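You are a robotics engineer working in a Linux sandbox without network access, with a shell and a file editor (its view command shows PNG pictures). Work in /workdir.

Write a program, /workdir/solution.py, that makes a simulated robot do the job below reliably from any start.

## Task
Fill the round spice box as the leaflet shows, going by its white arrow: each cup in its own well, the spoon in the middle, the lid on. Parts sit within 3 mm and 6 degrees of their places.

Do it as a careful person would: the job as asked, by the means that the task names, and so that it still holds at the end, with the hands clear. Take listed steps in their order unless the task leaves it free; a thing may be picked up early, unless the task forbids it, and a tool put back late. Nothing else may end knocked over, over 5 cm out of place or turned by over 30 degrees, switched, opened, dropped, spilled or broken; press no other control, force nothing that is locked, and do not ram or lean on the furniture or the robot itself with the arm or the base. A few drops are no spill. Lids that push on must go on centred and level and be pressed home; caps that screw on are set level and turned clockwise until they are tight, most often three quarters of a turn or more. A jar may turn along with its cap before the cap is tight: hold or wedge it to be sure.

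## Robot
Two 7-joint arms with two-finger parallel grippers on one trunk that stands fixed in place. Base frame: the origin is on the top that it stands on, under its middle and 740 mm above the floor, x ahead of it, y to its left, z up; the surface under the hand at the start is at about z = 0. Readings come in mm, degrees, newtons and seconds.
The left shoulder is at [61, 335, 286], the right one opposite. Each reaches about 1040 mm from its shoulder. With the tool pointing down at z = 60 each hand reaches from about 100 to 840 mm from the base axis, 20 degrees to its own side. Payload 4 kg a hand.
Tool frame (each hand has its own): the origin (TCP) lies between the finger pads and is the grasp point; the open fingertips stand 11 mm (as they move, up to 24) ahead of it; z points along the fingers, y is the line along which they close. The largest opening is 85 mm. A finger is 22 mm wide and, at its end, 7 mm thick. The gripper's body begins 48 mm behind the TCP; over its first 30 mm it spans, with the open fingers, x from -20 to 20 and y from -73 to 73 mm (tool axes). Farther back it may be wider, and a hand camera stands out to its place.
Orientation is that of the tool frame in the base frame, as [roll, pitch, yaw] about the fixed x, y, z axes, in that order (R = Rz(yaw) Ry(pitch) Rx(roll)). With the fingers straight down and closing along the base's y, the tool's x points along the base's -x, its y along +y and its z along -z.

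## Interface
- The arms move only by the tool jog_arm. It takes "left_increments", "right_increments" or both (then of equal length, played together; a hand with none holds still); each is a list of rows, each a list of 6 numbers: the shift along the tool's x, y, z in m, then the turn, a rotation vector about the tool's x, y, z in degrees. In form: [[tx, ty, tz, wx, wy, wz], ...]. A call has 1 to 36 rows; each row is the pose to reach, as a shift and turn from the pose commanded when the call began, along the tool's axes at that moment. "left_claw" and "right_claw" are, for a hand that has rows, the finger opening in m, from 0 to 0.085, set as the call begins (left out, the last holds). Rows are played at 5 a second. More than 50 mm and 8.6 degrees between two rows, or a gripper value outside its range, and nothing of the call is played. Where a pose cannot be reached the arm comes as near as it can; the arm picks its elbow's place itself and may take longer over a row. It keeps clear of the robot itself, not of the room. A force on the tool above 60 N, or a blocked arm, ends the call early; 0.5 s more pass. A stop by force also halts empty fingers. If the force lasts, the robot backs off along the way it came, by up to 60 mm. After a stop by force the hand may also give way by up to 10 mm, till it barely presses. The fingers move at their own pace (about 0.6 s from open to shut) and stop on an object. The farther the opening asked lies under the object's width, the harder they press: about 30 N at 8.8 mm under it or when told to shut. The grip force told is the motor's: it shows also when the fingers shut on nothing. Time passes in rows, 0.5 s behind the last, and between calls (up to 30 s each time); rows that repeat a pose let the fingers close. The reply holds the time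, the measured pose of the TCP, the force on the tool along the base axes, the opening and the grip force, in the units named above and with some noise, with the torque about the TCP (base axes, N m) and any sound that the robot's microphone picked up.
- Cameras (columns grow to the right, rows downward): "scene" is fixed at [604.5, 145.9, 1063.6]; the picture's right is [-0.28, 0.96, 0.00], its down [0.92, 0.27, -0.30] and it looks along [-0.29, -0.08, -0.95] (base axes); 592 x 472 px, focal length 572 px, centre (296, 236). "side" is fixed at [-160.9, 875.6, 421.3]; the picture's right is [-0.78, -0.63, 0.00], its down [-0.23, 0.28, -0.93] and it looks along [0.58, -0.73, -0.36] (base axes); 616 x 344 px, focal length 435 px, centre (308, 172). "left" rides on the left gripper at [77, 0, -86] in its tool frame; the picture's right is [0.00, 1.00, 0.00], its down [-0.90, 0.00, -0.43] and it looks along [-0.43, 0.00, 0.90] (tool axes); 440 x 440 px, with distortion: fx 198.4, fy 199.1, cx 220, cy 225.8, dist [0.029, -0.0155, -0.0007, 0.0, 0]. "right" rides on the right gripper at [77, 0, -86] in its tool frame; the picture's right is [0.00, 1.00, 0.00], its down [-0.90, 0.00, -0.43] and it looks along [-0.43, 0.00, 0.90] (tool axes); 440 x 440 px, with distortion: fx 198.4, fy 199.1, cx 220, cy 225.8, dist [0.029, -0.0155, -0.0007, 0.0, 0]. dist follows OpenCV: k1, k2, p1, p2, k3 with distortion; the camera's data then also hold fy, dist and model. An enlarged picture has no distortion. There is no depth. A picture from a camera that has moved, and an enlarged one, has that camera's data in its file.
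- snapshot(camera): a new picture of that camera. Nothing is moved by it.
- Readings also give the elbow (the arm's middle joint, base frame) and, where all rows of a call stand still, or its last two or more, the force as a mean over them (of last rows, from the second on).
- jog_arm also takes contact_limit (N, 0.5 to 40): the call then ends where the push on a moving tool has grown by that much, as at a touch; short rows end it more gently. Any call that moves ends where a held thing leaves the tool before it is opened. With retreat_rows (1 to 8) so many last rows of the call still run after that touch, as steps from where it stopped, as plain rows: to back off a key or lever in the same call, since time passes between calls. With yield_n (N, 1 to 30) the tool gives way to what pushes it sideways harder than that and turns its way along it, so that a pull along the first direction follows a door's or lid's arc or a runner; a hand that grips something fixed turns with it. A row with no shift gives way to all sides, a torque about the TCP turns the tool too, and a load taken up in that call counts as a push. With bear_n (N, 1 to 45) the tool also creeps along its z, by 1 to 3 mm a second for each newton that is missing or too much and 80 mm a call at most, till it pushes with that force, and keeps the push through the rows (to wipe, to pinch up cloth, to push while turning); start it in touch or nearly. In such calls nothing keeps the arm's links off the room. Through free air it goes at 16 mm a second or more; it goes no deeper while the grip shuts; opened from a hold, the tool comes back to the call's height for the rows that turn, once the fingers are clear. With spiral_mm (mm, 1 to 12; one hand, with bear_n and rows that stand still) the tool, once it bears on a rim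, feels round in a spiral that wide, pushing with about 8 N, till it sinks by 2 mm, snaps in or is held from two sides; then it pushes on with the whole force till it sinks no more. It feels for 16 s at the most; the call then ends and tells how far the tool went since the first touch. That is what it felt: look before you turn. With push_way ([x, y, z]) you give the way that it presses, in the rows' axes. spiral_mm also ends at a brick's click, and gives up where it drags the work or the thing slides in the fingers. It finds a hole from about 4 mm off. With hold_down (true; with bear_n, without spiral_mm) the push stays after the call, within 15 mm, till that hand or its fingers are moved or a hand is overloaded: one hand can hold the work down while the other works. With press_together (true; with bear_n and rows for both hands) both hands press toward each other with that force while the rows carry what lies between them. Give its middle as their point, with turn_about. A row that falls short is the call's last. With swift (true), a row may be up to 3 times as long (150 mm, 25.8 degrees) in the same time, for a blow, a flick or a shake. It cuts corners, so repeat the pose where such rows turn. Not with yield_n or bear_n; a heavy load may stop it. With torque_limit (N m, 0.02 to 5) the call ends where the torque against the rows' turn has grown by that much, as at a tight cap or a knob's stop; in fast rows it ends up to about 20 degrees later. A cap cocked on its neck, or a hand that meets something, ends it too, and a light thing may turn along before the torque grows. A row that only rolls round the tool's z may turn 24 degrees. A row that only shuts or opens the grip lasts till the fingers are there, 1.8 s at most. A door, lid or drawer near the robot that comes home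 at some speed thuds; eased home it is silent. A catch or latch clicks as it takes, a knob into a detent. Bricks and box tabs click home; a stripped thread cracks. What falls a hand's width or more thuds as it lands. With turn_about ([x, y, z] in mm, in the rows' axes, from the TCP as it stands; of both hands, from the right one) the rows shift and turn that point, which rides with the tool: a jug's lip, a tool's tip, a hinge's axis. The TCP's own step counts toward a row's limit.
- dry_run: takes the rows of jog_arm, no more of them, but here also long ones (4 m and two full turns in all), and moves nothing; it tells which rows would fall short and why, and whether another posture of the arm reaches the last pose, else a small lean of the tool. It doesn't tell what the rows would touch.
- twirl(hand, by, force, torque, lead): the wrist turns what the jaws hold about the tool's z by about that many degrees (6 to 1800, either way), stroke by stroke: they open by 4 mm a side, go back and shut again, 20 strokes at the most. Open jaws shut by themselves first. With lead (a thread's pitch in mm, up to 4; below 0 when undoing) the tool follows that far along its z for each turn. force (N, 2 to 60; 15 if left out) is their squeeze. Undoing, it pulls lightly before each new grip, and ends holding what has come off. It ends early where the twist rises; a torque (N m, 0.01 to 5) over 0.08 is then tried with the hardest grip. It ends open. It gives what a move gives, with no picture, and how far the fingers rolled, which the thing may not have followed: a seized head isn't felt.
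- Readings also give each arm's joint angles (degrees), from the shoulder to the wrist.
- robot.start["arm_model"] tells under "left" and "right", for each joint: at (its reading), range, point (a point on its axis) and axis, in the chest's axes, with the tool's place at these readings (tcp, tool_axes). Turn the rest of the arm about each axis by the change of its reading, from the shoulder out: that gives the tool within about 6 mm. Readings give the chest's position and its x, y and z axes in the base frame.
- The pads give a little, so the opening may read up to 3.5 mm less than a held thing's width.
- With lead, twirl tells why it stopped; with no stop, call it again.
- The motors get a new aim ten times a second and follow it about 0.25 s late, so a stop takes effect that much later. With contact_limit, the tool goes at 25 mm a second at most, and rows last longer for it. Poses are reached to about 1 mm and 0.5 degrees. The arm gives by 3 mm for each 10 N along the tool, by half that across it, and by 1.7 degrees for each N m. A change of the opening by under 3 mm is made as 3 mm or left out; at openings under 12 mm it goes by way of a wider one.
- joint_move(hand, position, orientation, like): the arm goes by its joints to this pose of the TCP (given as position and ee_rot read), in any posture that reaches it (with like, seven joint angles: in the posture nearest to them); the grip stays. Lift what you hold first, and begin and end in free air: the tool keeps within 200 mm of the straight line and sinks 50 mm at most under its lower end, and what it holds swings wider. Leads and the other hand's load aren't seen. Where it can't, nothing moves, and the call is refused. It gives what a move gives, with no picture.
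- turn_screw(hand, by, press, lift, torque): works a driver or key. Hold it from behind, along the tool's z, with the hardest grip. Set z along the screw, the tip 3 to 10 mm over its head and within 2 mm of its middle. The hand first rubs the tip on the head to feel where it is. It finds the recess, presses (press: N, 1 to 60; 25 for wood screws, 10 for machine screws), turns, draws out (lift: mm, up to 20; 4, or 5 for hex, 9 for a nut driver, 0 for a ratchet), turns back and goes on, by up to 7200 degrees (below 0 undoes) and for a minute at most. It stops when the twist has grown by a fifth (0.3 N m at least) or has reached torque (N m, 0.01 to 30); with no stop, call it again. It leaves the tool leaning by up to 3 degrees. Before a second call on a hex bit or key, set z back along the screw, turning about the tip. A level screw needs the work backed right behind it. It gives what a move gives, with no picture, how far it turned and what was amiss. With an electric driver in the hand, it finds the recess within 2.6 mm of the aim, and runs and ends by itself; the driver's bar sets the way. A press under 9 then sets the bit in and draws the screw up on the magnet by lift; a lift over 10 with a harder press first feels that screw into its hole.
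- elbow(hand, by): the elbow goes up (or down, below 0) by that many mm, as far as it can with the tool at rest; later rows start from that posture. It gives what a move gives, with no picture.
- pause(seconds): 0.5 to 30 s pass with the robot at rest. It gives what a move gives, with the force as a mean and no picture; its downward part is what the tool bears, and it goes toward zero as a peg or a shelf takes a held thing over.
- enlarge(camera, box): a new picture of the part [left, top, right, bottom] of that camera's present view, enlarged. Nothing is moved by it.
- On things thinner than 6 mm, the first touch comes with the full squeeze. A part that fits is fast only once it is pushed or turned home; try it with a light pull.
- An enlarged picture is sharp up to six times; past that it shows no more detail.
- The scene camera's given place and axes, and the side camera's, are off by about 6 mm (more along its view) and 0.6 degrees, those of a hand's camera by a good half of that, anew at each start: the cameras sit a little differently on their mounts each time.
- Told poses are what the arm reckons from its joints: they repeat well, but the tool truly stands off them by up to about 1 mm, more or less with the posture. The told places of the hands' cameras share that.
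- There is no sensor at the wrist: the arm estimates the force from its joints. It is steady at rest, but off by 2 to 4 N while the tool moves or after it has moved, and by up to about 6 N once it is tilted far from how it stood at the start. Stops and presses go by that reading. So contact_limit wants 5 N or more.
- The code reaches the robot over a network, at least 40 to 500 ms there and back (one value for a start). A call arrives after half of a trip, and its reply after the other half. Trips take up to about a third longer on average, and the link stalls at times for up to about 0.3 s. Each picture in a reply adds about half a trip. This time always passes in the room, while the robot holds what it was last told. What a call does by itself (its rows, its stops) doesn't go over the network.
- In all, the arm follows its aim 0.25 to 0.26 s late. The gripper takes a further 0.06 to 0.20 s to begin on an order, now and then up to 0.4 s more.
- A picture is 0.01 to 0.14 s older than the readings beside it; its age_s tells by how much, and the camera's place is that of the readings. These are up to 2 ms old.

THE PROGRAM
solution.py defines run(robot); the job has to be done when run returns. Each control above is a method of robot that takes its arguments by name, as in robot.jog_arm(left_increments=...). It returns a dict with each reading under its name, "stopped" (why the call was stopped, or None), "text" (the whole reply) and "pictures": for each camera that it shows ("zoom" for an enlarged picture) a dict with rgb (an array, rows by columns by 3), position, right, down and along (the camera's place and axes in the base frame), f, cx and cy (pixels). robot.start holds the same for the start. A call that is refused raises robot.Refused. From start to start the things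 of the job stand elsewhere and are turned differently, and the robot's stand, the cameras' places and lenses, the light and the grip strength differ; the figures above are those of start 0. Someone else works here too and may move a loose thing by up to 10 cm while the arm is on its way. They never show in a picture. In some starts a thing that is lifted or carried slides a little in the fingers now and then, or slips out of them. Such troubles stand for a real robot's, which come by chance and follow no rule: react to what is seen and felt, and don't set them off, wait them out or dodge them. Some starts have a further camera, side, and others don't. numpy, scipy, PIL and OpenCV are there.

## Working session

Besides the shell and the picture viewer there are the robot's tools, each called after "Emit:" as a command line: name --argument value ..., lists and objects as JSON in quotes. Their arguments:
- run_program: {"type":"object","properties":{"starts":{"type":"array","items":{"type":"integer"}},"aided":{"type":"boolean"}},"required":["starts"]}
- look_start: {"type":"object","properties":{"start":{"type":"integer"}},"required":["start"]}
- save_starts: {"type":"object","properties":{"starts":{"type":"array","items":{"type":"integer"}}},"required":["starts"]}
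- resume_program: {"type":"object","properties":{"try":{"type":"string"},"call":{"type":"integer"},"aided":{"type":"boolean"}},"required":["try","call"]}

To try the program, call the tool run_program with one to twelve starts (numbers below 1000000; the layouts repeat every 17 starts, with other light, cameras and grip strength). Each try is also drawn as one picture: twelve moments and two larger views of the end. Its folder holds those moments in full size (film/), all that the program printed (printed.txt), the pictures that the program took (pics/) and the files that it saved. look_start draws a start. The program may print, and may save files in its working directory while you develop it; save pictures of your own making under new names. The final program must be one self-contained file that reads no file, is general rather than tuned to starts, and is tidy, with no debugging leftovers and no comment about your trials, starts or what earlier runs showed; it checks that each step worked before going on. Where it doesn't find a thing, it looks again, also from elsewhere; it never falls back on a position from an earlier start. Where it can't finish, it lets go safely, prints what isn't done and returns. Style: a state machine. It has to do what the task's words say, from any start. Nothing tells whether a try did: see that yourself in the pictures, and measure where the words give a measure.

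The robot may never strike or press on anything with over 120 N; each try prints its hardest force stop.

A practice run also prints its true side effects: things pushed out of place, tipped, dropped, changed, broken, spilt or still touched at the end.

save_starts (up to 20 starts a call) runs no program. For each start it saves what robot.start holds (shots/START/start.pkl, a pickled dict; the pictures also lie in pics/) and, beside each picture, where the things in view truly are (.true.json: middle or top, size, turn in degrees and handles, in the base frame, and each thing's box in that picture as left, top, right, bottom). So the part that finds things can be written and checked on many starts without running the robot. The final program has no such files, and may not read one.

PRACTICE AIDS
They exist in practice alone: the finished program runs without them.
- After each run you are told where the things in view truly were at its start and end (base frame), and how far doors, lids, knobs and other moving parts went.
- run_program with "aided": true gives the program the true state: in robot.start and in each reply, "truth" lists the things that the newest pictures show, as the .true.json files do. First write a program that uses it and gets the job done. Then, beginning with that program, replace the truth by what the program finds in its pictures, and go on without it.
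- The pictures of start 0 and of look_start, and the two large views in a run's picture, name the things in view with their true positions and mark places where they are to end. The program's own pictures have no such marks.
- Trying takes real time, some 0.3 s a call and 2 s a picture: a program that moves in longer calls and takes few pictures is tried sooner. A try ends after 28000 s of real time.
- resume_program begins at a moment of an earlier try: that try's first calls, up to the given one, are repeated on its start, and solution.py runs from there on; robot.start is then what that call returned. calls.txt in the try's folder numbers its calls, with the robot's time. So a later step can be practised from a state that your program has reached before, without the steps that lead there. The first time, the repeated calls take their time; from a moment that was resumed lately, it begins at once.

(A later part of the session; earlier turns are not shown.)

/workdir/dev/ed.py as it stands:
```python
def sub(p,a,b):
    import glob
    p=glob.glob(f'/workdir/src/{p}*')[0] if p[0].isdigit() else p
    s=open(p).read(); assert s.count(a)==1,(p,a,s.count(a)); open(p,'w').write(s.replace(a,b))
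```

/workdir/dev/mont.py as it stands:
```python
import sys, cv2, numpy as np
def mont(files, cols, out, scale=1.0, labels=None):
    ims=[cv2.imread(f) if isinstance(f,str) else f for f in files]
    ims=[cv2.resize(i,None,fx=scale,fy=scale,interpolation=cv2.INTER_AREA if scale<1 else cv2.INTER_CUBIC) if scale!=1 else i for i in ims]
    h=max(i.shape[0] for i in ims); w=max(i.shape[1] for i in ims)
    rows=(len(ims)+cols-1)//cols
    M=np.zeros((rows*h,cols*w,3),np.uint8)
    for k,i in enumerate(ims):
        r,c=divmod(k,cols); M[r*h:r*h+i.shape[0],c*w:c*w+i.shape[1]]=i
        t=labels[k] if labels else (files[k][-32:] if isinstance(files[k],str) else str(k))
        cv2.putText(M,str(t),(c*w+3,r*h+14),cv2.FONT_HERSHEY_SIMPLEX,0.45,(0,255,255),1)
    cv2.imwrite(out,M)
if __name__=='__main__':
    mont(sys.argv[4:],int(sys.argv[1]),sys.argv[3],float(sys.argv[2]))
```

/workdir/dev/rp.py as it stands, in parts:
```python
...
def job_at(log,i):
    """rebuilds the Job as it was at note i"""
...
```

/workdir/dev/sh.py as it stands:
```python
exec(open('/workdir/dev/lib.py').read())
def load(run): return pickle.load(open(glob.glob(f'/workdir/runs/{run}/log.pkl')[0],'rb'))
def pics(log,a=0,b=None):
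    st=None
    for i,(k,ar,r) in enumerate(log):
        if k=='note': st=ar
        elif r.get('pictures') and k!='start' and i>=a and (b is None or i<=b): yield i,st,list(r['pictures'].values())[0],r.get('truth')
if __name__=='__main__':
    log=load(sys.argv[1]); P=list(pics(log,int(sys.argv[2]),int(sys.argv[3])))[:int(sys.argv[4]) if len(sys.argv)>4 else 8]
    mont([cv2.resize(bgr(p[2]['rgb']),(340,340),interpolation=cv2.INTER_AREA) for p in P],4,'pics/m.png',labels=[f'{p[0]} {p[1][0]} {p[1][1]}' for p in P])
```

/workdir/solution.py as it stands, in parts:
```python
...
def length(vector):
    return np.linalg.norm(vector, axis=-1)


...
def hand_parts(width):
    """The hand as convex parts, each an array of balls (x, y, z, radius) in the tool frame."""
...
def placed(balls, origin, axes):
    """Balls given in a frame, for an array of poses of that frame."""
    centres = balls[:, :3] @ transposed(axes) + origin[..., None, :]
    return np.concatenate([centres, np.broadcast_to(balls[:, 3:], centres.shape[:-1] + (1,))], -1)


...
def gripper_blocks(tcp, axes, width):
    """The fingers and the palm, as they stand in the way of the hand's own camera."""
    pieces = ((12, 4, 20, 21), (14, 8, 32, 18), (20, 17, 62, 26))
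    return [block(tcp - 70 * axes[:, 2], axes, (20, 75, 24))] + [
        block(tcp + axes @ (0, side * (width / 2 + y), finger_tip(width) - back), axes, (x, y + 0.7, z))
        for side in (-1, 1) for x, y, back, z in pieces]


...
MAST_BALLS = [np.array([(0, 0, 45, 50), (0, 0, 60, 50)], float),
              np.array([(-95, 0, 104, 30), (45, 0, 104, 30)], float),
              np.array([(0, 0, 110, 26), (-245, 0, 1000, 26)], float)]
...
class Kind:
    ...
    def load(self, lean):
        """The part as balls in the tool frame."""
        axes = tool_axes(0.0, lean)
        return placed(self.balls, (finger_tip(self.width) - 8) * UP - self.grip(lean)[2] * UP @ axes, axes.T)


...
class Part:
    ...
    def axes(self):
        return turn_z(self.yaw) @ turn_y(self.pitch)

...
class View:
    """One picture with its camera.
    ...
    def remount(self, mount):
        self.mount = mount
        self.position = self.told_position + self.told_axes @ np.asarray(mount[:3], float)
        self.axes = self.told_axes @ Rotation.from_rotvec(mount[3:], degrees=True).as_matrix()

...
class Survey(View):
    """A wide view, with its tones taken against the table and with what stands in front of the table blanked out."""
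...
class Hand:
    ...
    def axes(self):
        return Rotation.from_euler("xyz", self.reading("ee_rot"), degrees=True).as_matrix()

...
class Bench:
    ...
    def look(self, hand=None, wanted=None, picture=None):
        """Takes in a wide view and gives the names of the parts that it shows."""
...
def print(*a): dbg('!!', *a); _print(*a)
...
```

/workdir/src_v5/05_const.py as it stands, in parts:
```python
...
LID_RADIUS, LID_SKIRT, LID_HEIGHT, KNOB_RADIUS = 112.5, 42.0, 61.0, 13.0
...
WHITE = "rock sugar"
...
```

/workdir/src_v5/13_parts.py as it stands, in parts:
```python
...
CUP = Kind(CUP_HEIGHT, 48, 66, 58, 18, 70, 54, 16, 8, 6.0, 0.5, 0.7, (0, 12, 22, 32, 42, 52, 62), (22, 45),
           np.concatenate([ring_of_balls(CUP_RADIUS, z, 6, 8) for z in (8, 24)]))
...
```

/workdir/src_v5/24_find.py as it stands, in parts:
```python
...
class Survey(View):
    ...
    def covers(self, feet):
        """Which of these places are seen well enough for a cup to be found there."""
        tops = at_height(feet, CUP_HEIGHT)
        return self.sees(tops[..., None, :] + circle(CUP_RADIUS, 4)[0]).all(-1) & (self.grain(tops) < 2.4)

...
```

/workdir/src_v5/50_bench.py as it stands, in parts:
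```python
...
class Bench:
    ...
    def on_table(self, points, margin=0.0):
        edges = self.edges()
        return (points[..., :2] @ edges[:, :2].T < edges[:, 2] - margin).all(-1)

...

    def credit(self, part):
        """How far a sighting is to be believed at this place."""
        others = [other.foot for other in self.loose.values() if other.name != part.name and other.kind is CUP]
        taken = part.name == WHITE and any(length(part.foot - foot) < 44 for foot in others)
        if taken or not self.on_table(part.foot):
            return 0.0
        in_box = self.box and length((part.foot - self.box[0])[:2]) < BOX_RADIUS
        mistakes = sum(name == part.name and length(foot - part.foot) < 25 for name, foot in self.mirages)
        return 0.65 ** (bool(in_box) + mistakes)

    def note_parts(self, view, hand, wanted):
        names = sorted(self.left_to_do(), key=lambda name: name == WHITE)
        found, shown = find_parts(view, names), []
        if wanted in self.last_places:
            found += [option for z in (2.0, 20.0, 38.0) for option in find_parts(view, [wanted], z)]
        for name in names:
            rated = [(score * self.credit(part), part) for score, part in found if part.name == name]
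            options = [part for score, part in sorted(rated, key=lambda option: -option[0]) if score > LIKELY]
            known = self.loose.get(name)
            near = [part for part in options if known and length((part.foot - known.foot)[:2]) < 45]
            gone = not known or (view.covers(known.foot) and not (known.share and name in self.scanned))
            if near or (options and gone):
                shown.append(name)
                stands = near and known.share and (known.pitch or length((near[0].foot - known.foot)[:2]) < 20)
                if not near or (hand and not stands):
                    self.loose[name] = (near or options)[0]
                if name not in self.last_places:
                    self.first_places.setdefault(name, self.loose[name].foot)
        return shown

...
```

```bash
cd /workdir; cp solution_v5.py solution.py; export OMP_NUM_THREADS=1; cat > dev/t_129b.py <<'EOF'
exec(open('/workdir/dev/rp.py').read())
import json,os
np.set_printoptions(precision=0,suppress=True)
run='038_start129'
log=load('039_start129')
i=[i for i,(k,a,r) in enumerate(log) if k=='note' and a[0]=='approach' and a[1]=='clove'][0]
j=job_at(log,i); b=j.bench; b.loose.pop('clove'); b.seated.append('clove')
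print({k:p.foot for k,p in b.loose.items()})
j.rig.hands['right'].camera.remount(np.zeros(6))
def survey(hand,picture):
    if not hand: return Survey(picture,np.zeros(6),(),MAST_BALLS)
    v=View(picture); axes=v.told_axes@hand.camera.told_axes.T; pos=v.told_position-axes@hand.camera.told_position
    return Survey(picture,hand.camera.mount,gripper_blocks(pos,axes,85),[placed(x,pos,axes) for x in hand_parts(85)[:5]]+MAST_BALLS)
j.rig.survey=survey
for f in sorted(os.listdir(f'runs/{run}/pics')):
    n,c=f.split('.')[0].split('_')
    if not f.endswith('png') or c=='zoom' or not 100<int(n)<170: continue
    d=json.load(open(f'runs/{run}/pics/{f[:-3]}json')); d['rgb']=cv2.cvtColor(cv2.imread(f'runs/{run}/pics/{f}'),cv2.COLOR_BGR2RGB)
    if int(n)==115: j.rig.hands['right'].camera.remount(np.array([-0.16,-0.45,8.16,0.3,-0.09,-0.04]))
    old={k:p.foot for k,p in b.loose.items()}
    b.look(j.rig.hands.get(c),None,d)
    print(f,{k:p.foot for k,p in b.loose.items() if k not in old or length(p.foot-old[k])>15},b.box[0],len(b.clutter))
EOF
python dev/t_129b.py
```

```text
{'turmeric': array([257.,  40.,   2.]), 'dried peel': array([421.,  40.,   2.]), 'cinnamon': array([339.,  41.,   2.]), 'chilli': array([421., 122.,   2.]), 'spoon': array([339., 122.,  11.]), 'lid': array([ 325., -412.,   -0.]), 'rock sugar': array([179.,  91.,   2.])}
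103_right.png {'lid': array([334.,  41.,   0.])} [ 303. -146.    0.] 10
107_right.png {} [ 303. -146.    0.] 10
113_right.png {} [ 303. -146.    0.] 10
115_right.png {} [ 303. -146.    0.] 10
118_left.png {} [ 303. -146.    0.] 10
121_left.png {} [ 303. -146.    0.] 10
127_right.png {} [ 303. -146.    0.] 10
131_right.png {} [ 303. -146.    0.] 10
134_left.png {} [ 303. -146.    0.] 10
136_scene.png {} [ 303. -146.    0.] 10
140_right.png {} [ 303. -146.    0.] 10
144_right.png {} [ 303. -146.    0.] 10
150_right.png {} [ 303. -146.    0.] 10
154_right.png {} [ 303. -146.    0.] 10
160_right.png {} [ 303. -146.    0.] 10
164_left.png {} [ 303. -146.    0.] 10
168_right.png {} [ 303. -146.    0.] 10
```

```bash
cd /workdir; python - <<'EOF'
exec(open('/workdir/dev/ed.py').read())
sub('50', '''    def credit(self, part):
        """How far a sighting is to be believed at this place."""
        others = [other.foot for other in self.loose.values() if other.name != part.name and other.kind is CUP]
        taken = part.name == WHITE and any(length(part.foot - foot) < 44 for foot in others)
        if taken or not self.on_table(part.foot):
            return 0.0
''', '''    def overlaps(self, part):
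        """Whether a cup or the lid is sighted where another of them is known to be."""
        others = [other for other in self.loose.values() if other.name not in (part.name, "spoon")]
        return part.name != "spoon" and any(
            length((part.foot - other.foot)[:2]) < (LID_RADIUS if "lid" in (part.name, other.name) else 44)
            for other in others)

    def credit(self, part):
        """How far a sighting is to be believed at this place. The white cup and the lid are easily mistaken."""
        known = self.loose.get(part.name)
        suspect = part.name in (WHITE, "lid") or (known and length((part.foot - known.foot)[:2]) > 45)
        if not self.on_table(part.foot) or (suspect and self.overlaps(part)):
            return 0.0
''')
sub('50', '''            gone = not known or (view.covers(known.foot) and not (known.share and name in self.scanned))
            if near or (options and gone):
''', '''            gone = not known or (view.covers(known.foot) and not (known.share and name in self.scanned))
            if near or (options and (gone or not self.credit(known))):
''')
EOF
export OMP_NUM_THREADS=1; python dev/t_129b.py | head -8; ls dev; ls runs | wc -l; ls runs/*/log.pkl | wc -l; cat dev/lib.py
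```

```text
{'turmeric': array([257.,  40.,   2.]), 'dried peel': array([421.,  40.,   2.]), 'cinnamon': array([339.,  41.,   2.]), 'chilli': array([421., 122.,   2.]), 'spoon': array([339., 122.,  11.]), 'lid': array([ 325., -412.,   -0.]), 'rock sugar': array([179.,  91.,   2.])}
103_right.png {} [ 303. -146.    0.] 10
107_right.png {} [ 303. -146.    0.] 10
113_right.png {} [ 303. -146.    0.] 10
115_right.png {} [ 303. -146.    0.] 10
118_left.png {} [ 303. -146.    0.] 10
121_left.png {} [ 303. -146.    0.] 10
127_right.png {} [ 303. -146.    0.] 10
ba.py
cal.pkl
cal.py
chk.py
cwhite.py
ed.py
exp1.py
exp2.py
exp3.py
face2.pkl
fallen.py
held_cases.pkl
ik1.py
inj_drop.py
inj_off.py
inj_path.py
inj_slip.py
inj_topple.py
kin.py
lib.py
m1.png
m2.png
m3.png
mkface.py
mkgrip.py
mont.py
moves.py
o1.txt
o2.txt
rec.py
rp.py
sh.py
show.py
slight.py
spoonlog.py
spoonpics.py
sum.py
t1.py
t2.py
t3.py
t4.py
t5.py
t6.py
t7.py
t8.py
t9.py
t_129.py
t_129b.py
t_centre.py
talias.py
tb.py
tbox.py
tc.py
tf.py
tface.py
tface2.py
tface3.py
tfall.py
th.py
theld.py
theld2.py
theld3.py
theld4.py
tlight.py
tp.py
tpanel.py
tpanel2.py
tplan.py
trace.py
tscan.py
tslide.py
tw.py
tw2.py
tw3.py
tw4.py
twhite.py
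twhite2.py
vis.py
white.pkl
wrap.py
155
134
import glob,pickle,json,sys,os
for f in sorted(glob.glob('/workdir/src/*.py')): exec(compile(open(f).read(),f,'exec'))
sys.path.insert(0,'/workdir/dev')
from mont import mont
np.set_printoptions(precision=2,suppress=True,linewidth=200)
def start(s): return pickle.load(open(f'/workdir/shots/{s}/start.pkl','rb'))
def truth(s):
    T={}
    for c in ('scene','left','right','side'):
        try:
            for t in json.load(open(f'/workdir/shots/{s}/pics/000_{c}.true.json'))['things']: T.setdefault(t['name'],t)
        except FileNotFoundError: pass
    return T
def loadpic(path):
    d=json.load(open(path[:-4]+'.json')); d['rgb']=cv2.imread(path)[...,::-1].copy(); return d
def bgr(im,g=1.0): return np.clip(255*(np.clip(im,0,255)/255.)**g,0,255).astype(np.uint8)[...,::-1].copy()
def shots(run):
    log=pickle.load(open(glob.glob(f'/workdir/runs/{run}*/log.pkl')[0],'rb')); out=[]
    for i,(k,a,r) in enumerate(log):
        if k=='note' and i+1<len(log) and log[i+1][2].get('pictures'): out.append((a[0],a[1],a[2],list(log[i+1][2]['pictures'].values())[0],log[i+1][2].get('truth')))
    return log,out
```

```bash
cd /workdir; python - <<'EOF'
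exec(open('/workdir/dev/ed.py').read())
sub('50', '''            gone = not known or (view.covers(known.foot) and not (known.share and name in self.scanned))
            if near or (options and (gone or not self.credit(known))):
''', '''            settled = known and known.share and name in self.scanned
            gone = not known or (not settled and (view.covers(known.foot) or not self.credit(known)))
            if near or (options and gone):
''')
EOF
export OMP_NUM_THREADS=1; cat > dev/t_jump.py <<'EOF'
exec(open('/workdir/dev/rp.py').read())
np.set_printoptions(precision=0,suppress=True)
n=0
for f in sorted(glob.glob('runs/*/log.pkl')):
    if int(f.split('/')[1][:3])<12: continue
    try: log=pickle.load(open(f,'rb'))
    except Exception as e: continue
    n+=1; prev={}; out=[]
    for i,(k,a,r) in enumerate(log):
        if k=='note' and len(a)>3:
            cur={k:v[0] for k,v in a[3]['loose'].items()}
            for name,p in cur.items():
                if name in prev and length((p-prev[name])[:2])>45 and name!=a[1]:
                    on=[o for o,q in cur.items() if o!=name and length((q-p)[:2])<30]
                    out.append(f'{i}:{name} {prev[name][:2]}->{p[:2]} {on or ""}')
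            prev=cur
    if out: print(f.split('/')[1],'; '.join(out)[:400])
print(n)
EOF
python dev/t_jump.py
```

```text
014_start11 58:rock sugar [306. 372.]->[316. 317.] 
024_start323 148:rock sugar [307. 361.]->[498. 384.] 
027_start341 326:lid [ 382. -223.]->[ 389. -166.] ; 414:lid [ 389. -166.]->[ 375. -211.] 
033_start369 46:rose petal [309. 306.]->[307. 222.] ; 682:lid [ 394. -314.]->[ 375. -272.] ; 713:lid [ 375. -272.]->[ 396. -312.] 
037_start121 162:cinnamon [384. 140.]->[296. 161.] 
124
```

```bash
cd /workdir; cat src/*.py dev/trace.py > solution.py
```

```text
(no output)
```

Emit:
run_program --starts '[400,401,402,403,404,405,406,407,408,409,410,411]' --aided true

```text
start 400: the program ran to its end; ended at 498 s after 250 calls; force stops 0; side effects: none; picture: runs/040_start400/film.png
truly, at the start (base frame, mm): spice box middle [303.0, -107.0, 10.0], turned -86.0 degrees; turmeric cup middle [36.0, 199.0, 16.0], turned 86.0 degrees; clove cup middle [416.0, 248.0, 20.0], turned -91.0 degrees; rose petal cup middle [175.0, 254.0, 16.0], turned -133.0 degrees; cardamom cup middle [352.0, 246.0, 20.0], turned 3.0 degrees; chilli cup middle [414.0, 166.0, 20.0], turned -91.0 degrees; rock sugar cup middle [274.0, 160.0, 20.0], turned 146.0 degrees; cinnamon cup middle [331.0, 85.0, 20.0], turned -91.0 degrees; dried peel cup middle [421.0, 67.0, 20.0], turned -162.0 degrees; spice spoon middle [332.0, 167.0, 18.0], turned -91.0 degrees; clear lid middle [338.0, -368.0, 31.0], turned -90.0 degrees; spice box leaflet middle [575.0, -84.0, 133.0], turned -90.0 degrees; cup tray middle [332.0, 167.0, 7.0], turned -91.0 degrees; napkin middle [265.0, 393.0, 20.0], its own corners [[274.0, 407.0, 1.0], [168.0, 337.0, 3.0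], [165.0, 433.0, 8.0], [269.0, 368.0, 54.0]], 19% lying open
truly, at the end (base frame, mm): spice box middle [303.0, -107.0, 10.0], turned -86.0 degrees; turmeric cup middle [337.0, -178.0, 24.0], turned -148.0 degrees; clove cup middle [377.0, -132.0, 24.0], turned -87.0 degrees; rose petal cup middle [373.0, -73.0, 24.0], turned -123.0 degrees; cardamom cup middle [328.0, -33.0, 24.0], turned -27.0 degrees; chilli cup middle [268.0, -38.0, 24.0], turned -164.0 degrees; rock sugar cup middle [229.0, -83.0, 24.0], turned -172.0 degrees; cinnamon cup middle [233.0, -143.0, 24.0], turned 123.0 degrees; dried peel cup middle [277.0, -182.0, 24.0], turned -133.0 degrees; spice spoon middle [303.0, -108.0, 22.0], turned -86.0 degrees; clear lid middle [303.0, -108.0, 43.0], turned -22.0 degrees; napkin middle [265.0, 393.0, 20.0], its own corners [[274.0, 407.0, 1.0], [168.0, 337.0, 3.0], [165.0, 433.0, 8.0], [269.0, 368.0, 54.0]], 19% lying open; cup tray middle [332.0, 167.0, 7.0], turned -91.0 degrees
The box is filled and its lid is on.

start 401: the program ran to its end; ended at 624 s after 276 calls; force stops 0; side effects: none; picture: runs/040_start401/film.png
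truly, at the start (base frame, mm): spice box middle [302.0, -145.0, 10.0], turned -92.0 degrees; turmeric cup middle [256.0, 40.0, 20.0], turned -90.0 degrees; clove cup middle [420.0, 204.0, 20.0], turned -90.0 degrees; rose petal cup middle [162.0, 191.0, 16.0], turned -29.0 degrees; cardamom cup middle [339.0, 219.0, 20.0], turned -93.0 degrees; chilli cup middle [420.0, 122.0, 20.0], turned -90.0 degrees; rock sugar cup middle [177.0, 95.0, 16.0], turned -67.0 degrees; cinnamon cup middle [338.0, 40.0, 20.0], turned -90.0 degrees; dried peel cup middle [420.0, 40.0, 20.0], turned -90.0 degrees; spice spoon middle [338.0, 122.0, 18.0], turned -90.0 degrees; clear lid middle [324.0, -405.0, 31.0], turned -91.0 degrees; spice box leaflet middle [570.0, -148.0, 133.0], turned -90.0 degrees; cup tray middle [338.0, 122.0, 7.0], turned -90.0 degrees; napkin middle [265.0, 343.0, 20.0], its own corners [[274.0, 357.0, 1.0], [168.0, 287.0, 3.0], [165.0, 383.0, 8.0], [269.0, 318.0, 54.0]], 19% lying open
truly, at the end (base frame, mm): spice box middle [302.0, -145.0, 10.0], turned -92.0 degrees; turmeric cup middle [329.0, -219.0, 24.0], turned -73.0 degrees; clove cup middle [373.0, -178.0, 24.0], turned -98.0 degrees; rose petal cup middle [375.0, -118.0, 24.0], turned -110.0 degrees; cardamom cup middle [335.0, -74.0, 24.0], turned -117.0 degrees; chilli cup middle [276.0, -72.0, 24.0], turned -86.0 degrees; rock sugar cup middle [231.0, -112.0, 24.0], turned -64.0 degrees; cinnamon cup middle [229.0, -172.0, 24.0], turned -53.0 degrees; dried peel cup middle [271.0, -216.0, 24.0], turned 62.0 degrees; spice spoon middle [303.0, -144.0, 22.0], turned -92.0 degrees; clear lid middle [303.0, -145.0, 43.0], turned -24.0 degrees; napkin middle [265.0, 343.0, 20.0], its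 own corners [[274.0, 357.0, 1.0], [168.0, 287.0, 3.0], [165.0, 383.0, 8.0], [269.0, 318.0, 54.0]], 19% lying open; cup tray middle [338.0, 122.0, 7.0], turned -90.0 degrees
rose petal: stopped in row 15 (left hand): the held thing left the tool; the commanded pose is now the measured one
turmeric: stopped in row 7 (right hand): the held thing left the tool; the commanded pose is now the measured one
cinnamon: stopped in row 4 (right hand): the held thing left the tool; the commanded pose is now the measured one
The box is filled and its lid is on.

start 402: the program ran to its end; ended at 469 s after 253 calls; force stops 0; side effects: none; picture: runs/040_start402/film.png
truly, at the start (base frame, mm): spice box middle [358.0, 58.0, 10.0], turned -86.0 degrees; turmeric cup middle [306.0, 240.0, 20.0], turned -90.0 degrees; clove cup middle [470.0, 404.0, 20.0], turned -90.0 degrees; rose petal cup middle [128.0, 455.0, 16.0], turned 115.0 degrees; cardamom cup middle [388.0, 404.0, 20.0], turned -90.0 degrees; chilli cup middle [470.0, 322.0, 20.0], turned -90.0 degrees; rock sugar cup middle [306.0, 372.0, 20.0], turned 176.0 degrees; cinnamon cup middle [388.0, 240.0, 20.0], turned -90.0 degrees; dried peel cup middle [470.0, 240.0, 20.0], turned -90.0 degrees; spice spoon middle [388.0, 322.0, 18.0], turned -90.0 degrees; clear lid middle [379.0, -212.0, 31.0], turned -81.0 degrees; cup tray middle [388.0, 322.0, 7.0], turned -90.0 degrees; napkin middle [315.0, 543.0, 20.0], its own corners [[324.0, 557.0, 1.0], [218.0, 487.0, 3.0], [215.0, 583.0, 8.0], [319.0, 518.0, 54.0]], 19% lying open; spice box leaflet middle [621.0, 35.0, 133.0], turned -90.0 degrees
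truly, at the end (base frame, mm): spice box middle [358.0, 58.0, 10.0], turned -86.0 degrees; turmeric cup middle [393.0, -12.0, 24.0], turned -150.0 degrees; clove cup middle [432.0, 33.0, 24.0], turned -136.0 degrees; rose petal cup middle [428.0, 94.0, 24.0], turned 23.0 degrees; cardamom cup middle [381.0, 132.0, 24.0], turned -140.0 degrees; chilli cup middle [323.0, 128.0, 24.0], turned -106.0 degrees; rock sugar cup middle [284.0, 82.0, 24.0], turned 106.0 degrees; cinnamon cup middle [288.0, 23.0, 24.0], turned -174.0 degrees; dried peel cup middle [333.0, -16.0, 24.0], turned -131.0 degrees; spice spoon middle [358.0, 58.0, 22.0], turned -86.0 degrees; clear lid middle [358.0, 58.0, 43.0], turned -43.0 degrees; napkin middle [315.0, 543.0, 20.0], its own corners [[324.0, 557.0, 1.0], [218.0, 487.0, 3.0], [215.0, 583.0, 8.0], [319.0, 518.0, 54.0]], 19% lying open; cup tray middle [388.0, 322.0, 7.0], turned -90.0 degrees
dried peel: it has been moved
The box is filled and its lid is on.

start 403: the program ran to its end; ended at 466 s after 246 calls; force stops 0; side effects: none; picture: runs/040_start403/film.png
truly, at the start (base frame, mm): spice box middle [374.0, -51.0, 10.0], turned -85.0 degrees; turmeric cup middle [212.0, 179.0, 16.0], turned -154.0 degrees; clove cup middle [470.0, 304.0, 20.0], turned -90.0 degrees; rose petal cup middle [306.0, 304.0, 20.0], turned -90.0 degrees; cardamom cup middle [388.0, 304.0, 20.0], turned -90.0 degrees; chilli cup middle [485.0, 209.0, 20.0], turned -161.0 degrees; rock sugar cup middle [174.0, 258.0, 16.0], turned -160.0 degrees; cinnamon cup middle [388.0, 140.0, 20.0], turned -90.0 degrees; dried peel cup middle [470.0, 140.0, 20.0], turned -90.0 degrees; spice spoon middle [388.0, 222.0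, 18.0], turned -90.0 degrees; clear lid middle [394.0, -314.0, 31.0], turned -92.0 degrees; spice box leaflet middle [627.0, -59.0, 133.0], turned -89.0 degrees; napkin middle [315.0, 443.0, 20.0], its own corners [[324.0, 457.0, 1.0], [218.0, 387.0, 3.0], [215.0, 483.0, 8.0], [319.0, 418.0, 54.0]], 19% lying open; cup tray middle [388.0, 222.0, 7.0], turned -90.0 degrees
truly, at the end (base frame, mm): spice box middle [374.0, -51.0, 10.0], turned -85.0 degrees; turmeric cup middle [409.0, -120.0, 24.0], turned -67.0 degrees; clove cup middle [448.0, -75.0, 24.0], turned -96.0 degrees; rose petal cup middle [443.0, -16.0, 24.0], turned -114.0 degrees; cardamom cup middle [398.0, 22.0, 24.0], turned -125.0 degrees; chilli cup middle [338.0, 18.0, 24.0], turned -157.0 degrees; rock sugar cup middle [299.0, -27.0, 24.0], turned 157.0 degrees; cinnamon cup middle [304.0, -87.0, 24.0], turned -174.0 degrees; dried peel cup middle [350.0, -126.0, 24.0], turned -130.0 degrees; spice spoon middle [374.0, -51.0, 22.0], turned -85.0 degrees; clear lid middle [373.0, -51.0, 43.0], turned -45.0 degrees; napkin middle [315.0, 443.0, 20.0], its own corners [[324.0, 457.0, 1.0], [218.0, 387.0, 3.0], [215.0, 483.0, 8.0], [319.0, 418.0, 54.0]], 19% lying open; cup tray middle [388.0, 222.0, 7.0], turned -90.0 degrees
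The box is filled and its lid is on.

start 404: the program ran to its end; ended at 537 s after 246 calls; force stops 0; side effects: none; picture: runs/040_start404/film.png
truly, at the start (base frame, mm): spice box middle [318.0, -2.0, 10.0], turned -89.0 degrees; turmeric cup middle [256.0, 190.0, 20.0], turned -90.0 degrees; clove cup middle [420.0, 354.0, 20.0], turned -90.0 degrees; rose petal cup middle [256.0, 354.0, 20.0], turned -90.0 degrees; cardamom cup middle [338.0, 354.0, 20.0], turned -90.0 degrees; chilli cup middle [395.0, 287.0, 20.0], turned 105.0 degrees; rock sugar cup middle [269.0, 282.0, 20.0], turned 148.0 degrees; cinnamon cup middle [338.0, 190.0, 20.0], turned -90.0 degrees; dried peel cup middle [420.0, 190.0, 20.0], turned -90.0 degrees; spice spoon middle [338.0, 272.0, 18.0], turned -90.0 degrees; clear lid middle [319.0, -257.0, 31.0], turned -90.0 degrees; spice box leaflet middle [570.0, 2.0, 133.0], turned -90.0 degrees; cup tray middle [338.0, 272.0, 7.0], turned -90.0 degrees; napkin middle [265.0, 493.0, 20.0], its own corners [[274.0, 507.0, 1.0], [168.0, 437.0, 3.0], [165.0, 533.0, 8.0], [269.0, 468.0, 54.0]], 19% lying open; letter p tile middle [486.0, 519.0, -159.0], turned -90.0 degrees
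truly, at the end (base frame, mm): spice box middle [318.0, -3.0, 10.0], turned -89.0 degrees; turmeric cup middle [349.0, -74.0, 24.0], turned -14.0 degrees; clove cup middle [391.0, -32.0, 24.0], turned -96.0 degrees; rose petal cup middle [391.0, 28.0, 24.0], turned -106.0 degrees; cardamom cup middle [347.0, 70.0, 24.0], turned -138.0 degrees; chilli cup middle [288.0, 69.0, 24.0], turned 109.0 degrees; rock sugar cup middle [246.0, 26.0, 24.0], turned 86.0 degrees; cinnamon cup middle [247.0, -33.0, 24.0], turned -174.0 degrees; dried peel cup middle [290.0, -74.0, 24.0], turned -120.0 degrees; spice spoon middle [318.0, -3.0, 22.0], turned -89.0 degrees; clear lid middle [318.0, -2.0, 43.0], turned -47.0 degrees; napkin middle [265.0, 493.0, 20.0], its own corners [[274.0, 507.0, 1.0], [168.0, 437.0, 3.0], [165.0, 533.0, 8.0], [269.0, 468.0, 54.0]], 19% lying open; cup tray middle [338.0, 272.0, 7.0], turned -90.0 degrees
The box is filled and its lid is on.

start 405: the program ran to its end; ended at 468 s after 249 calls; force stops 0; side effects: none; picture: runs/040_start405/film.png
truly, at the start (base frame, mm): spice box middle [383.0, -155.0, 10.0], turned -88.0 degrees; turmeric cup middle [306.0, 40.0, 20.0], turned -90.0 degrees; clove cup middle [470.0, 204.0, 20.0], turned -90.0 degrees; rose petal cup middle [168.0, 263.0, 16.0], turned -67.0 degrees; cardamom cup middle [407.0, 202.0, 20.0], turned -84.0 degrees; chilli cup middle [449.0, 128.0, 20.0], turned 24.0 degrees; rock sugar cup middle [85.0, 231.0, 16.0], turned 44.0 degrees; cinnamon cup middle [388.0, 40.0, 20.0], turned -90.0 degrees; dried peel cup middle [470.0, 40.0, 20.0], turned -90.0 degrees; spice spoon middle [388.0, 122.0, 18.0], turned -90.0 degrees; clear lid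 middle [371.0, -410.0, 31.0], turned -91.0 degrees; spice box leaflet middle [620.0, -148.0, 133.0], turned -90.0 degrees; cup tray middle [388.0, 122.0, 7.0], turned -90.0 degrees; napkin middle [315.0, 343.0, 20.0], its own corners [[324.0, 357.0, 1.0], [218.0, 287.0, 3.0], [215.0, 383.0, 8.0], [319.0, 318.0, 54.0]], 19% lying open
truly, at the end (base frame, mm): spice box middle [383.0, -154.0, 10.0], turned -87.0 degrees; turmeric cup middle [417.0, -224.0, 24.0], turned -169.0 degrees; clove cup middle [456.0, -179.0, 24.0], turned -116.0 degrees; rose petal cup middle [454.0, -120.0, 24.0], turned 77.0 degrees; cardamom cup middle [410.0, -80.0, 24.0], turned -111.0 degrees; chilli cup middle [349.0, -83.0, 24.0], turned 29.0 degrees; rock sugar cup middle [310.0, -127.0, 24.0], turned -174.0 degrees; cinnamon cup middle [312.0, -187.0, 24.0], turned -90.0 degrees; dried peel cup middle [356.0, -227.0, 24.0], turned -62.0 degrees; spice spoon middle [384.0, -155.0, 22.0], turned -87.0 degrees; clear lid middle [384.0, -154.0, 43.0], turned -45.0 degrees; napkin middle [315.0, 343.0, 20.0], its own corners [[324.0, 357.0, 1.0], [218.0, 287.0, 3.0], [215.0, 383.0, 8.0], [319.0, 318.0, 54.0]], 19% lying open; cup tray middle [388.0, 122.0, 7.0], turned -90.0 degrees
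The box is filled and its lid is on.

start 406: the program ran to its end; ended at 854 s after 433 calls; force stops 0; side effects: none; picture: runs/040_start406/film.png
truly, at the start (base frame, mm): spice box middle [355.0, -65.0, 10.0], turned -93.0 degrees; turmeric cup middle [212.0, 98.0, 16.0], turned -99.0 degrees; clove cup middle [474.0, 317.0, 20.0], turned 13.0 degrees; rose petal cup middle [302.0, 292.0, 20.0], turned -160.0 degrees; cardamom cup middle [388.0, 304.0, 20.0], turned -90.0 degrees; chilli cup middle [441.0, 240.0, 20.0], turned -89.0 degrees; rock sugar cup middle [176.0, 271.0, 16.0], turned 146.0 degrees; cinnamon cup middle [388.0, 140.0, 20.0], turned -90.0 degrees; dried peel cup middle [470.0, 140.0, 20.0], turned -90.0 degrees; spice spoon middle [388.0, 222.0, 18.0], turned -90.0 degrees; clear lid middle [388.0, -318.0, 31.0], turned -90.0 degrees; spice box leaflet middle [620.0, -48.0, 133.0], turned -90.0 degrees; cup tray middle [388.0, 222.0, 7.0], turned -90.0 degrees; napkin middle [315.0, 443.0, 20.0], its own corners [[324.0, 457.0, 1.0], [218.0, 387.0, 3.0], [215.0, 483.0, 8.0], [319.0, 418.0, 54.0]], 19% lying open
truly, at the end (base frame, mm): spice box middle [355.0, -65.0, 10.0], turned -93.0 degrees; turmeric cup middle [382.0, -138.0, 24.0], turned -99.0 degrees; clove cup middle [426.0, -98.0, 24.0], turned 7.0 degrees; rose petal cup middle [429.0, -39.0, 24.0], turned 174.0 degrees; cardamom cup middle [388.0, 6.0, 24.0], turned -126.0 degrees; chilli cup middle [329.0, 9.0, 24.0], turned -90.0 degrees; rock sugar cup middle [285.0, -32.0, 24.0], turned 133.0 degrees; cinnamon cup middle [283.0, -92.0, 24.0], turned -155.0 degrees; dried peel cup middle [323.0, -136.0, 24.0], turned -116.0 degrees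; spice spoon middle [355.0, -65.0, 22.0], turned -93.0 degrees; clear lid middle [355.0, -65.0, 43.0], turned -48.0 degrees; napkin middle [315.0, 443.0, 20.0], its own corners [[324.0, 457.0, 1.0], [218.0, 387.0, 3.0], [215.0, 483.0, 8.0], [319.0, 418.0, 54.0]], 19% lying open; cup tray middle [388.0, 222.0, 7.0], turned -90.0 degrees
cinnamon: stopped in row 19 (left hand): the held thing left the tool; the commanded pose is now the measured one
rock sugar: it has been moved
chilli: stopped in row 5 (left hand): the held thing left the tool; the commanded pose is now the measured one
spoon: stopped in row 7 (left hand): the held thing left the tool; the commanded pose is now the measured one
The box is filled and its lid is on.

start 407: the program ran to its end; ended at 458 s after 243 calls; force stops 0; side effects: none; picture: runs/040_start407/film.png
truly, at the start (base frame, mm): spice box middle [351.0, -74.0, 10.0], turned -91.0 degrees; turmeric cup middle [306.0, 140.0, 20.0], turned -90.0 degrees; clove cup middle [470.0, 304.0, 20.0], turned -90.0 degrees; rose petal cup middle [179.0, 394.0, 16.0], turned 9.0 degrees; cardamom cup middle [348.0, 310.0, 20.0], turned -117.0 degrees; chilli cup middle [466.0, 233.0, 20.0], turned -171.0 degrees; rock sugar cup middle [306.0, 222.0, 20.0], turned -90.0 degrees; cinnamon cup middle [388.0, 140.0, 20.0], turned -90.0 degrees; dried peel cup middle [470.0, 140.0, 20.0], turned -90.0 degrees; spice spoon middle [388.0, 222.0, 18.0], turned -90.0 degrees; clear lid middle [388.0, -318.0, 31.0], turned -90.0 degrees; spice box leaflet middle [620.0, -48.0, 133.0], turned -90.0 degrees; cup tray middle [388.0, 222.0, 7.0], turned -90.0 degrees; napkin middle [315.0, 443.0, 20.0], its own corners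 [[324.0, 457.0, 1.0], [218.0, 387.0, 3.0], [215.0, 483.0, 8.0], [319.0, 418.0, 54.0]], 19% lying open
truly, at the end (base frame, mm): spice box middle [351.0, -74.0, 10.0], turned -91.0 degrees; turmeric cup middle [380.0, -147.0, 24.0], turned -102.0 degrees; clove cup middle [423.0, -105.0, 24.0], turned -126.0 degrees; rose petal cup middle [423.0, -45.0, 24.0], turned -63.0 degrees; cardamom cup middle [382.0, -2.0, 24.0], turned -155.0 degrees; chilli cup middle [322.0, -2.0, 24.0], turned 104.0 degrees; rock sugar cup middle [279.0, -44.0, 24.0], turned -98.0 degrees; cinnamon cup middle [279.0, -103.0, 24.0], turned -174.0 degrees; dried peel cup middle [320.0, -146.0, 24.0], turned -130.0 degrees; spice spoon middle [352.0, -73.0, 22.0], turned -91.0 degrees; clear lid middle [351.0, -73.0, 43.0], turned -44.0 degrees; napkin middle [315.0, 443.0, 20.0], its own corners [[324.0, 457.0, 1.0], [218.0, 387.0, 3.0], [215.0, 483.0, 8.0], [319.0, 418.0, 54.0]], 19% lying open; cup tray middle [388.0, 222.0, 7.0], turned -90.0 degrees
The box is filled and its lid is on.

start 408: the program ran to its end; ended at 526 s after 246 calls; force stops 0; side effects: none; picture: runs/040_start408/film.png
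truly, at the start (base frame, mm): spice box middle [373.0, 42.0, 10.0], turned -86.0 degrees; turmeric cup middle [195.0, 197.0, 16.0], turned 13.0 degrees; clove cup middle [485.0, 387.0, 20.0], turned 96.0 degrees; rose petal cup middle [142.0, 451.0, 16.0], turned 94.0 degrees; cardamom cup middle [388.0, 404.0, 20.0], turned -90.0 degrees; chilli cup middle [470.0, 322.0, 20.0], turned -90.0 degrees; rock sugar cup middle [306.0, 360.0, 20.0], turned -74.0 degrees; cinnamon cup middle [388.0, 240.0, 20.0], turned -90.0 degrees; dried peel cup middle [478.0, 256.0, 20.0], turned -104.0 degrees; spice spoon middle [388.0, 322.0, 18.0], turned -90.0 degrees; clear lid middle [388.0, -218.0, 31.0], turned -90.0 degrees; napkin middle [315.0, 543.0, 20.0], its own corners [[324.0, 557.0, 1.0], [218.0, 487.0, 3.0], [215.0, 583.0, 8.0], [319.0, 518.0, 54.0]], 19% lying open; spice box leaflet middle [631.0, 76.0, 133.0], turned -89.0 degrees; cup tray middle [388.0, 322.0, 7.0], turned -90.0 degrees
truly, at the end (base frame, mm): spice box middle [373.0, 42.0, 10.0], turned -86.0 degrees; turmeric cup middle [408.0, -28.0, 24.0], turned 89.0 degrees; clove cup middle [447.0, 17.0, 24.0], turned 80.0 degrees; rose petal cup middle [443.0, 77.0, 24.0], turned 2.0 degrees; cardamom cup middle [398.0, 116.0, 24.0], turned -137.0 degrees; chilli cup middle [338.0, 112.0, 24.0], turned -106.0 degrees; rock sugar cup middle [299.0, 66.0, 24.0], turned -144.0 degrees; cinnamon cup middle [304.0, 7.0, 24.0], turned -174.0 degrees; dried peel cup middle [349.0, -32.0, 24.0], turned -162.0 degrees; spice spoon middle [374.0, 42.0, 22.0], turned -86.0 degrees; clear lid middle [372.0, 42.0, 43.0], turned -61.0 degrees; napkin middle [315.0, 543.0, 20.0], its own corners [[324.0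, 557.0, 1.0], [218.0, 487.0, 3.0], [215.0, 583.0, 8.0], [319.0, 518.0, 54.0]], 19% lying open; cup tray middle [388.0, 322.0, 7.0], turned -90.0 degrees
The box is filled and its lid is on.

start 409: the program ran to its end; ended at 492 s after 252 calls; force stops 0; side effects: none; picture: runs/040_start409/film.png
truly, at the start (base frame, mm): spice box middle [365.0, 45.0, 10.0], turned -90.0 degrees; turmeric cup middle [306.0, 240.0, 20.0], turned -90.0 degrees; clove cup middle [470.0, 404.0, 20.0], turned -90.0 degrees; rose petal cup middle [207.0, 388.0, 16.0], turned -82.0 degrees; cardamom cup middle [388.0, 404.0, 20.0], turned -90.0 degrees; chilli cup middle [470.0, 322.0, 20.0], turned -90.0 degrees; rock sugar cup middle [333.0, 336.0, 20.0], turned 75.0 degrees; cinnamon cup middle [388.0, 240.0, 20.0], turned -90.0 degrees; dried peel cup middle [470.0, 240.0, 20.0], turned -90.0 degrees; spice spoon middle [388.0, 322.0, 18.0], turned -90.0 degrees; clear lid middle [376.0, -209.0, 31.0], turned -93.0 degrees; napkin middle [315.0, 543.0, 20.0], its own corners [[324.0, 557.0, 1.0], [218.0, 487.0, 3.0], [215.0, 583.0, 8.0], [319.0, 518.0, 54.0]], 19% lying open; spice box leaflet middle [620.0, 52.0, 133.0], turned -90.0 degrees; cup tray middle [388.0, 322.0, 7.0], turned -90.0 degrees
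truly, at the end (base frame, mm): spice box middle [365.0, 45.0, 10.0], turned -90.0 degrees; turmeric cup middle [396.0, -27.0, 24.0], turned -82.0 degrees; clove cup middle [437.0, 16.0, 24.0], turned -86.0 degrees; rose petal cup middle [437.0, 76.0, 24.0], turned -125.0 degrees; cardamom cup middle [394.0, 117.0, 24.0], turned -138.0 degrees; chilli cup middle [335.0, 116.0, 24.0], turned -106.0 degrees; rock sugar cup middle [293.0, 73.0, 24.0], turned 3.0 degrees; cinnamon cup middle [294.0, 14.0, 24.0], turned -174.0 degrees; dried peel cup middle [336.0, -28.0, 24.0], turned -139.0 degrees; spice spoon middle [366.0, 45.0, 22.0], turned -89.0 degrees; clear lid middle [365.0, 45.0, 43.0], turned -67.0 degrees; napkin middle [315.0, 543.0, 20.0], its own corners [[324.0, 557.0, 1.0], [218.0, 487.0, 3.0], [215.0, 583.0, 8.0], [319.0, 518.0, 54.0]], 19% lying open; cup tray middle [388.0, 322.0, 7.0], turned -90.0 degrees
rose petal: it did not go all the way down
The box is filled and its lid is on.

start 410: the program ran to its end; ended at 639 s after 287 calls; force stops 0; side effects: none; picture: runs/040_start410/film.png
truly, at the start (base frame, mm): spice box middle [348.0, -49.0, 10.0], turned -96.0 degrees; turmeric cup middle [116.0, 227.0, 16.0], turned 167.0 degrees; clove cup middle [470.0, 304.0, 20.0], turned -90.0 degrees; rose petal cup middle [196.0, 335.0, 16.0], turned -81.0 degrees; cardamom cup middle [399.0, 319.0, 20.0], turned 128.0 degrees; chilli cup middle [470.0, 222.0, 20.0], turned -90.0 degrees; rock sugar cup middle [306.0, 222.0, 20.0], turned -90.0 degrees; cinnamon cup middle [388.0, 140.0, 20.0], turned -90.0 degrees; dried peel cup middle [459.0, 149.0, 20.0], turned 2.0 degrees; spice spoon middle [388.0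, 222.0, 18.0], turned -90.0 degrees; clear lid middle [378.0, -313.0, 31.0], turned -95.0 degrees; spice box leaflet middle [625.0, -66.0, 133.0], turned -89.0 degrees; cup tray middle [388.0, 222.0, 7.0], turned -90.0 degrees; napkin middle [315.0, 443.0, 20.0], its own corners [[324.0, 457.0, 1.0], [218.0, 387.0, 3.0], [215.0, 483.0, 8.0], [319.0, 418.0, 54.0]], 19% lying open; letter p tile middle [536.0, 469.0, -159.0], turned -90.0 degrees
truly, at the end (base frame, mm): spice box middle [348.0, -49.0, 10.0], turned -96.0 degrees; turmeric cup middle [371.0, -124.0, 24.0], turned -98.0 degrees; clove cup middle [417.0, -87.0, 24.0], turned -99.0 degrees; rose petal cup middle [423.0, -28.0, 24.0], turned 44.0 degrees; cardamom cup middle [385.0, 19.0, 24.0], turned 84.0 degrees; chilli cup middle [326.0, 26.0, 24.0], turned -88.0 degrees; rock sugar cup middle [280.0, -11.0, 24.0], turned -134.0 degrees; cinnamon cup middle [273.0, -70.0, 24.0], turned -96.0 degrees; dried peel cup middle [310.0, -117.0, 24.0], turned -97.0 degrees; spice spoon middle [348.0, -49.0, 22.0], turned -96.0 degrees; clear lid middle [348.0, -49.0, 43.0], turned -51.0 degrees; napkin middle [315.0, 443.0, 20.0], its own corners [[324.0, 457.0, 1.0], [218.0, 387.0, 3.0], [215.0, 483.0, 8.0], [319.0, 418.0, 54.0]], 19% lying open; cup tray middle [388.0, 222.0, 7.0], turned -90.0 degrees
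rose petal: stopped in row 11 (left hand): the held thing left the tool; the commanded pose is now the measured one
dried peel: stopped in row 16 (left hand): the held thing left the tool; the commanded pose is now the measured one
The box is filled and its lid is on.

start 411: the program ran to its end; ended at 468 s after 251 calls; force stops 0; side effects: none; picture: runs/040_start411/film.png
truly, at the start (base frame, mm): spice box middle [356.0, -60.0, 10.0], turned -90.0 degrees; turmeric cup middle [294.0, 140.0, 20.0], turned -114.0 degrees; clove cup middle [470.0, 304.0, 20.0], turned -90.0 degrees; rose petal cup middle [171.0, 363.0, 16.0], turned 0.0 degrees; cardamom cup middle [356.0, 310.0, 20.0], turned 161.0 degrees; chilli cup middle [442.0, 238.0, 20.0], turned 76.0 degrees; rock sugar cup middle [306.0, 222.0, 20.0], turned -90.0 degrees; cinnamon cup middle [388.0, 140.0, 20.0], turned -90.0 degrees; dried peel cup middle [470.0, 140.0, 20.0], turned -90.0 degrees; spice spoon middle [388.0, 222.0, 18.0], turned -90.0 degrees; clear lid middle [390.0, -309.0, 31.0], turned -92.0 degrees; cup tray middle [388.0, 222.0, 7.0], turned -90.0 degrees; napkin middle [315.0, 443.0, 20.0], its own corners [[324.0, 457.0, 1.0], [218.0, 387.0, 3.0], [215.0, 483.0, 8.0], [319.0, 418.0, 54.0]], 19% lying open; spice box leaflet middle [634.0, -24.0, 133.0], turned -90.0 degrees
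truly, at the end (base frame, mm): spice box middle [356.0, -60.0, 10.0], turned -90.0 degrees; turmeric cup middle [386.0, -132.0, 24.0], turned -125.0 degrees; clove cup middle [428.0, -90.0, 24.0], turned -96.0 degrees; rose petal cup middle [427.0, -30.0, 24.0], turned -32.0 degrees; cardamom cup middle [386.0, 13.0, 24.0], turned 123.0 degrees; chilli cup middle [326.0, 12.0, 24.0], turned 79.0 degrees; rock sugar cup middle [284.0, -31.0, 24.0], turned -98.0 degrees; cinnamon cup middle [284.0, -91.0, 24.0], turned -174.0 degrees; dried peel cup middle [326.0, -133.0, 24.0], turned -130.0 degrees; spice spoon middle [356.0, -60.0, 22.0], turned -90.0 degrees; clear lid middle [355.0, -59.0, 43.0], turned -48.0 degrees; napkin middle [315.0, 443.0, 20.0], its own corners [[324.0, 457.0, 1.0], [218.0, 387.0, 3.0], [215.0, 483.0, 8.0], [319.0, 418.0, 54.0]], 19% lying open; cup tray middle [388.0, 222.0, 7.0], turned -90.0 degrees
The box is filled and its lid is on.
```

```bash
cd /workdir; cat src/*.py > solution.py; grep -vE "fit_box|held at|measure at" runs/040_start406/out.txt | sed -n '/cinnamon approach/,$p' | cut -c1-130 | grep -vE "(grasp|carry|align|release|verify) $" | head -90
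```

```text
170 t=247 cpu=1.1 cinnamon approach [388.  140.1  38.8 240.    0. ] lean 0 CUP crowd 5 cost 53
173 t=247 cpu=0.6 cinnamon inspect [388.4 139.6   4.5] yaw -123 pitch 0
   # 184 jog_arm stopped: stopped in row 19 (left hand): the held thing left the tool; the commanded pose is now the measured one
!! cinnamon: stopped in row 19 (left hand): the held thing left the tool; the commanded pose is now the measured one
185 t=265 cpu=1.5 cinnamon recover 
189 t=271 cpu=0.1 cinnamon scan 
192 t=299 cpu=6.6 cinnamon calibrate [-1.63, 0.37, -0.11, 0.15, 0.28, 0.15] [355.1 -65.9   0. ]
      toppled [212.2 -45.7  24.1] yaw 171 pitch 88 share 0.73
      openness yaw 171: -0.09
      openness yaw 351: -0.69
206 t=333 cpu=12.5 cinnamon scan middle [212.2 -45.7  24.1] yaw 171 pitch 88
224 t=349 cpu=0.9 cinnamon approach [198.2 -43.5  37.8 171.2 -14. ] lean 74 CUP crowd 30 cost 101
      openness yaw 171: 0.84
      openness yaw 351: 0.00
227 t=355 cpu=1.6 cinnamon inspect [232.1 -49.1  21.1] yaw 171 pitch 90
240 t=379 cpu=1.8 cinnamon set_down 
248 t=393 cpu=2.8 cinnamon approach [187.9  97.5  37.6 489.8  12. ] lean 12 CUP crowd 5 cost 60
251 t=393 cpu=1.1 cinnamon inspect [179.8 100.4   0.9] yaw 168 pitch 0
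266 t=417 cpu=0.0 cinnamon seat [0.4 0.4 0.5] w 47.5
277 t=427 cpu=0.9 rock sugar approach [179.8 266.9  40.  150.1  22. ] lean 22 CUP crowd 5 cost 147
280 t=427 cpu=0.4 rock sugar inspect [175.9 271.1  -0. ] yaw 81 pitch 0
!! rock sugar: it has been moved
286 t=432 cpu=0.5 rock sugar recover 
290 t=437 cpu=1.2 rock sugar approach [156.6 191.5  40.2 120.   22. ] lean 22 CUP crowd 5 cost 81
293 t=437 cpu=0.5 rock sugar inspect [153.9 196.   -0.1] yaw -84 pitch 0
308 t=461 cpu=0.0 rock sugar seat [ 0.   0.1 -0.3] w 47.5
319 t=473 cpu=1.2 chilli approach [441.1 239.   37.9 200.    0. ] lean 0 CUP crowd 5 cost 56
323 t=473 cpu=0.4 chilli inspect [441.  239.6   4.6] yaw -139 pitch 0
   # 331 jog_arm stopped: stopped in row 5 (left hand): the held thing left the tool; the commanded pose is now the measured one
!! chilli: stopped in row 5 (left hand): the held thing left the tool; the commanded pose is now the measured one
332 t=484 cpu=1.3 chilli recover 
336 t=490 cpu=1.5 chilli approach [440.9 239.4  38.6 200.    0. ] lean 0 CUP crowd 5 cost 49
339 t=490 cpu=1.0 chilli inspect [440.5 238.6   4.8] yaw -144 pitch 0
354 t=514 cpu=0.0 chilli seat [-0.  -0.   0.5] w 47.5
365 t=524 cpu=0.8 spoon approach [388.2 210.1  40.2 270.1   0. ] lean 0 SPOON crowd 6 cost 86
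368 t=524 cpu=0.3 spoon inspect [388.2 222.   10.5] yaw 90 pitch -0
   # 379 jog_arm stopped: stopped in row 7 (left hand): the held thing left the tool; the commanded pose is now the measured one
!! spoon: stopped in row 7 (left hand): the held thing left the tool; the commanded pose is now the measured one
380 t=538 cpu=0.6 spoon recover 
384 t=570 cpu=7.0 spoon scan middle [405.5 143.7  10.5] yaw 68 pitch 0
402 t=578 cpu=0.6 spoon approach [400.9 132.6  33.  247.7   0. ] lean 0 SPOON crowd 11 cost 86
405 t=582 cpu=1.0 spoon inspect [406.7 145.5   1.5] yaw 68 pitch 0
411 t=589 cpu=0.7 spoon approach [407.5 147.5  27.4 248.   62. ] lean 62 SPOON_TO_TURN crowd 14 cost 69
414 t=595 cpu=1.7 spoon inspect [405.3 142.9   3.8] yaw 68 pitch 0
427 t=620 cpu=0.4 spoon set_down 
434 t=658 cpu=5.9 spoon scan middle [550.8 311.5   6. ] yaw -124 pitch 0
456 t=667 cpu=1.4 spoon approach [ 557.5  321.5   28.5 -123.8    0. ] lean 0 SPOON crowd 20 cost 115
459 t=672 cpu=0.8 spoon inspect [550.9 311.7  -0.8] yaw -124 pitch 0
465 t=686 cpu=1.5 spoon approach [549.7 309.9  25.2  55.8  62. ] lean 62 SPOON_TO_TURN crowd 27 cost 81
470 t=690 cpu=0.8 spoon inspect [551.1 311.3  -0.6] yaw -124 pitch 0
483 t=720 cpu=0.7 spoon set_down 
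492 t=755 cpu=4.6 spoon scan middle [566.3 391.1   7.2] yaw -120 pitch 0
513 t=768 cpu=0.9 spoon approach [572.4 401.5  29.7  59.9   0. ] lean 0 SPOON crowd 17 cost 111
516 t=772 cpu=0.8 spoon inspect [566.7 391.6   1.1] yaw -120 pitch 0
536 t=800 cpu=0.0 spoon seat [ 0.2 -0.4  0. ] w 11.9
      centre at [356.  -64.9  15. ] d=[0.  0.2 0. ] rot=[-0.   0.   0.1] share=1.00
540 t=800 cpu=0.0 spoon centre 
554 t=820 cpu=1.4 lid approach [ 386.7 -316.4   71.9   90.     0. ] lean 0 LID crowd 4 cost 43
557 t=820 cpu=0.4 lid inspect [ 387.9 -318.     0.1] yaw 46 pitch 0
571 t=844 cpu=0.0 lid seat [-0.   0.4 -0.1] w 25.9
582 t=854 cpu=0.1 lid finish 
!! The box is filled and its lid is on.
```

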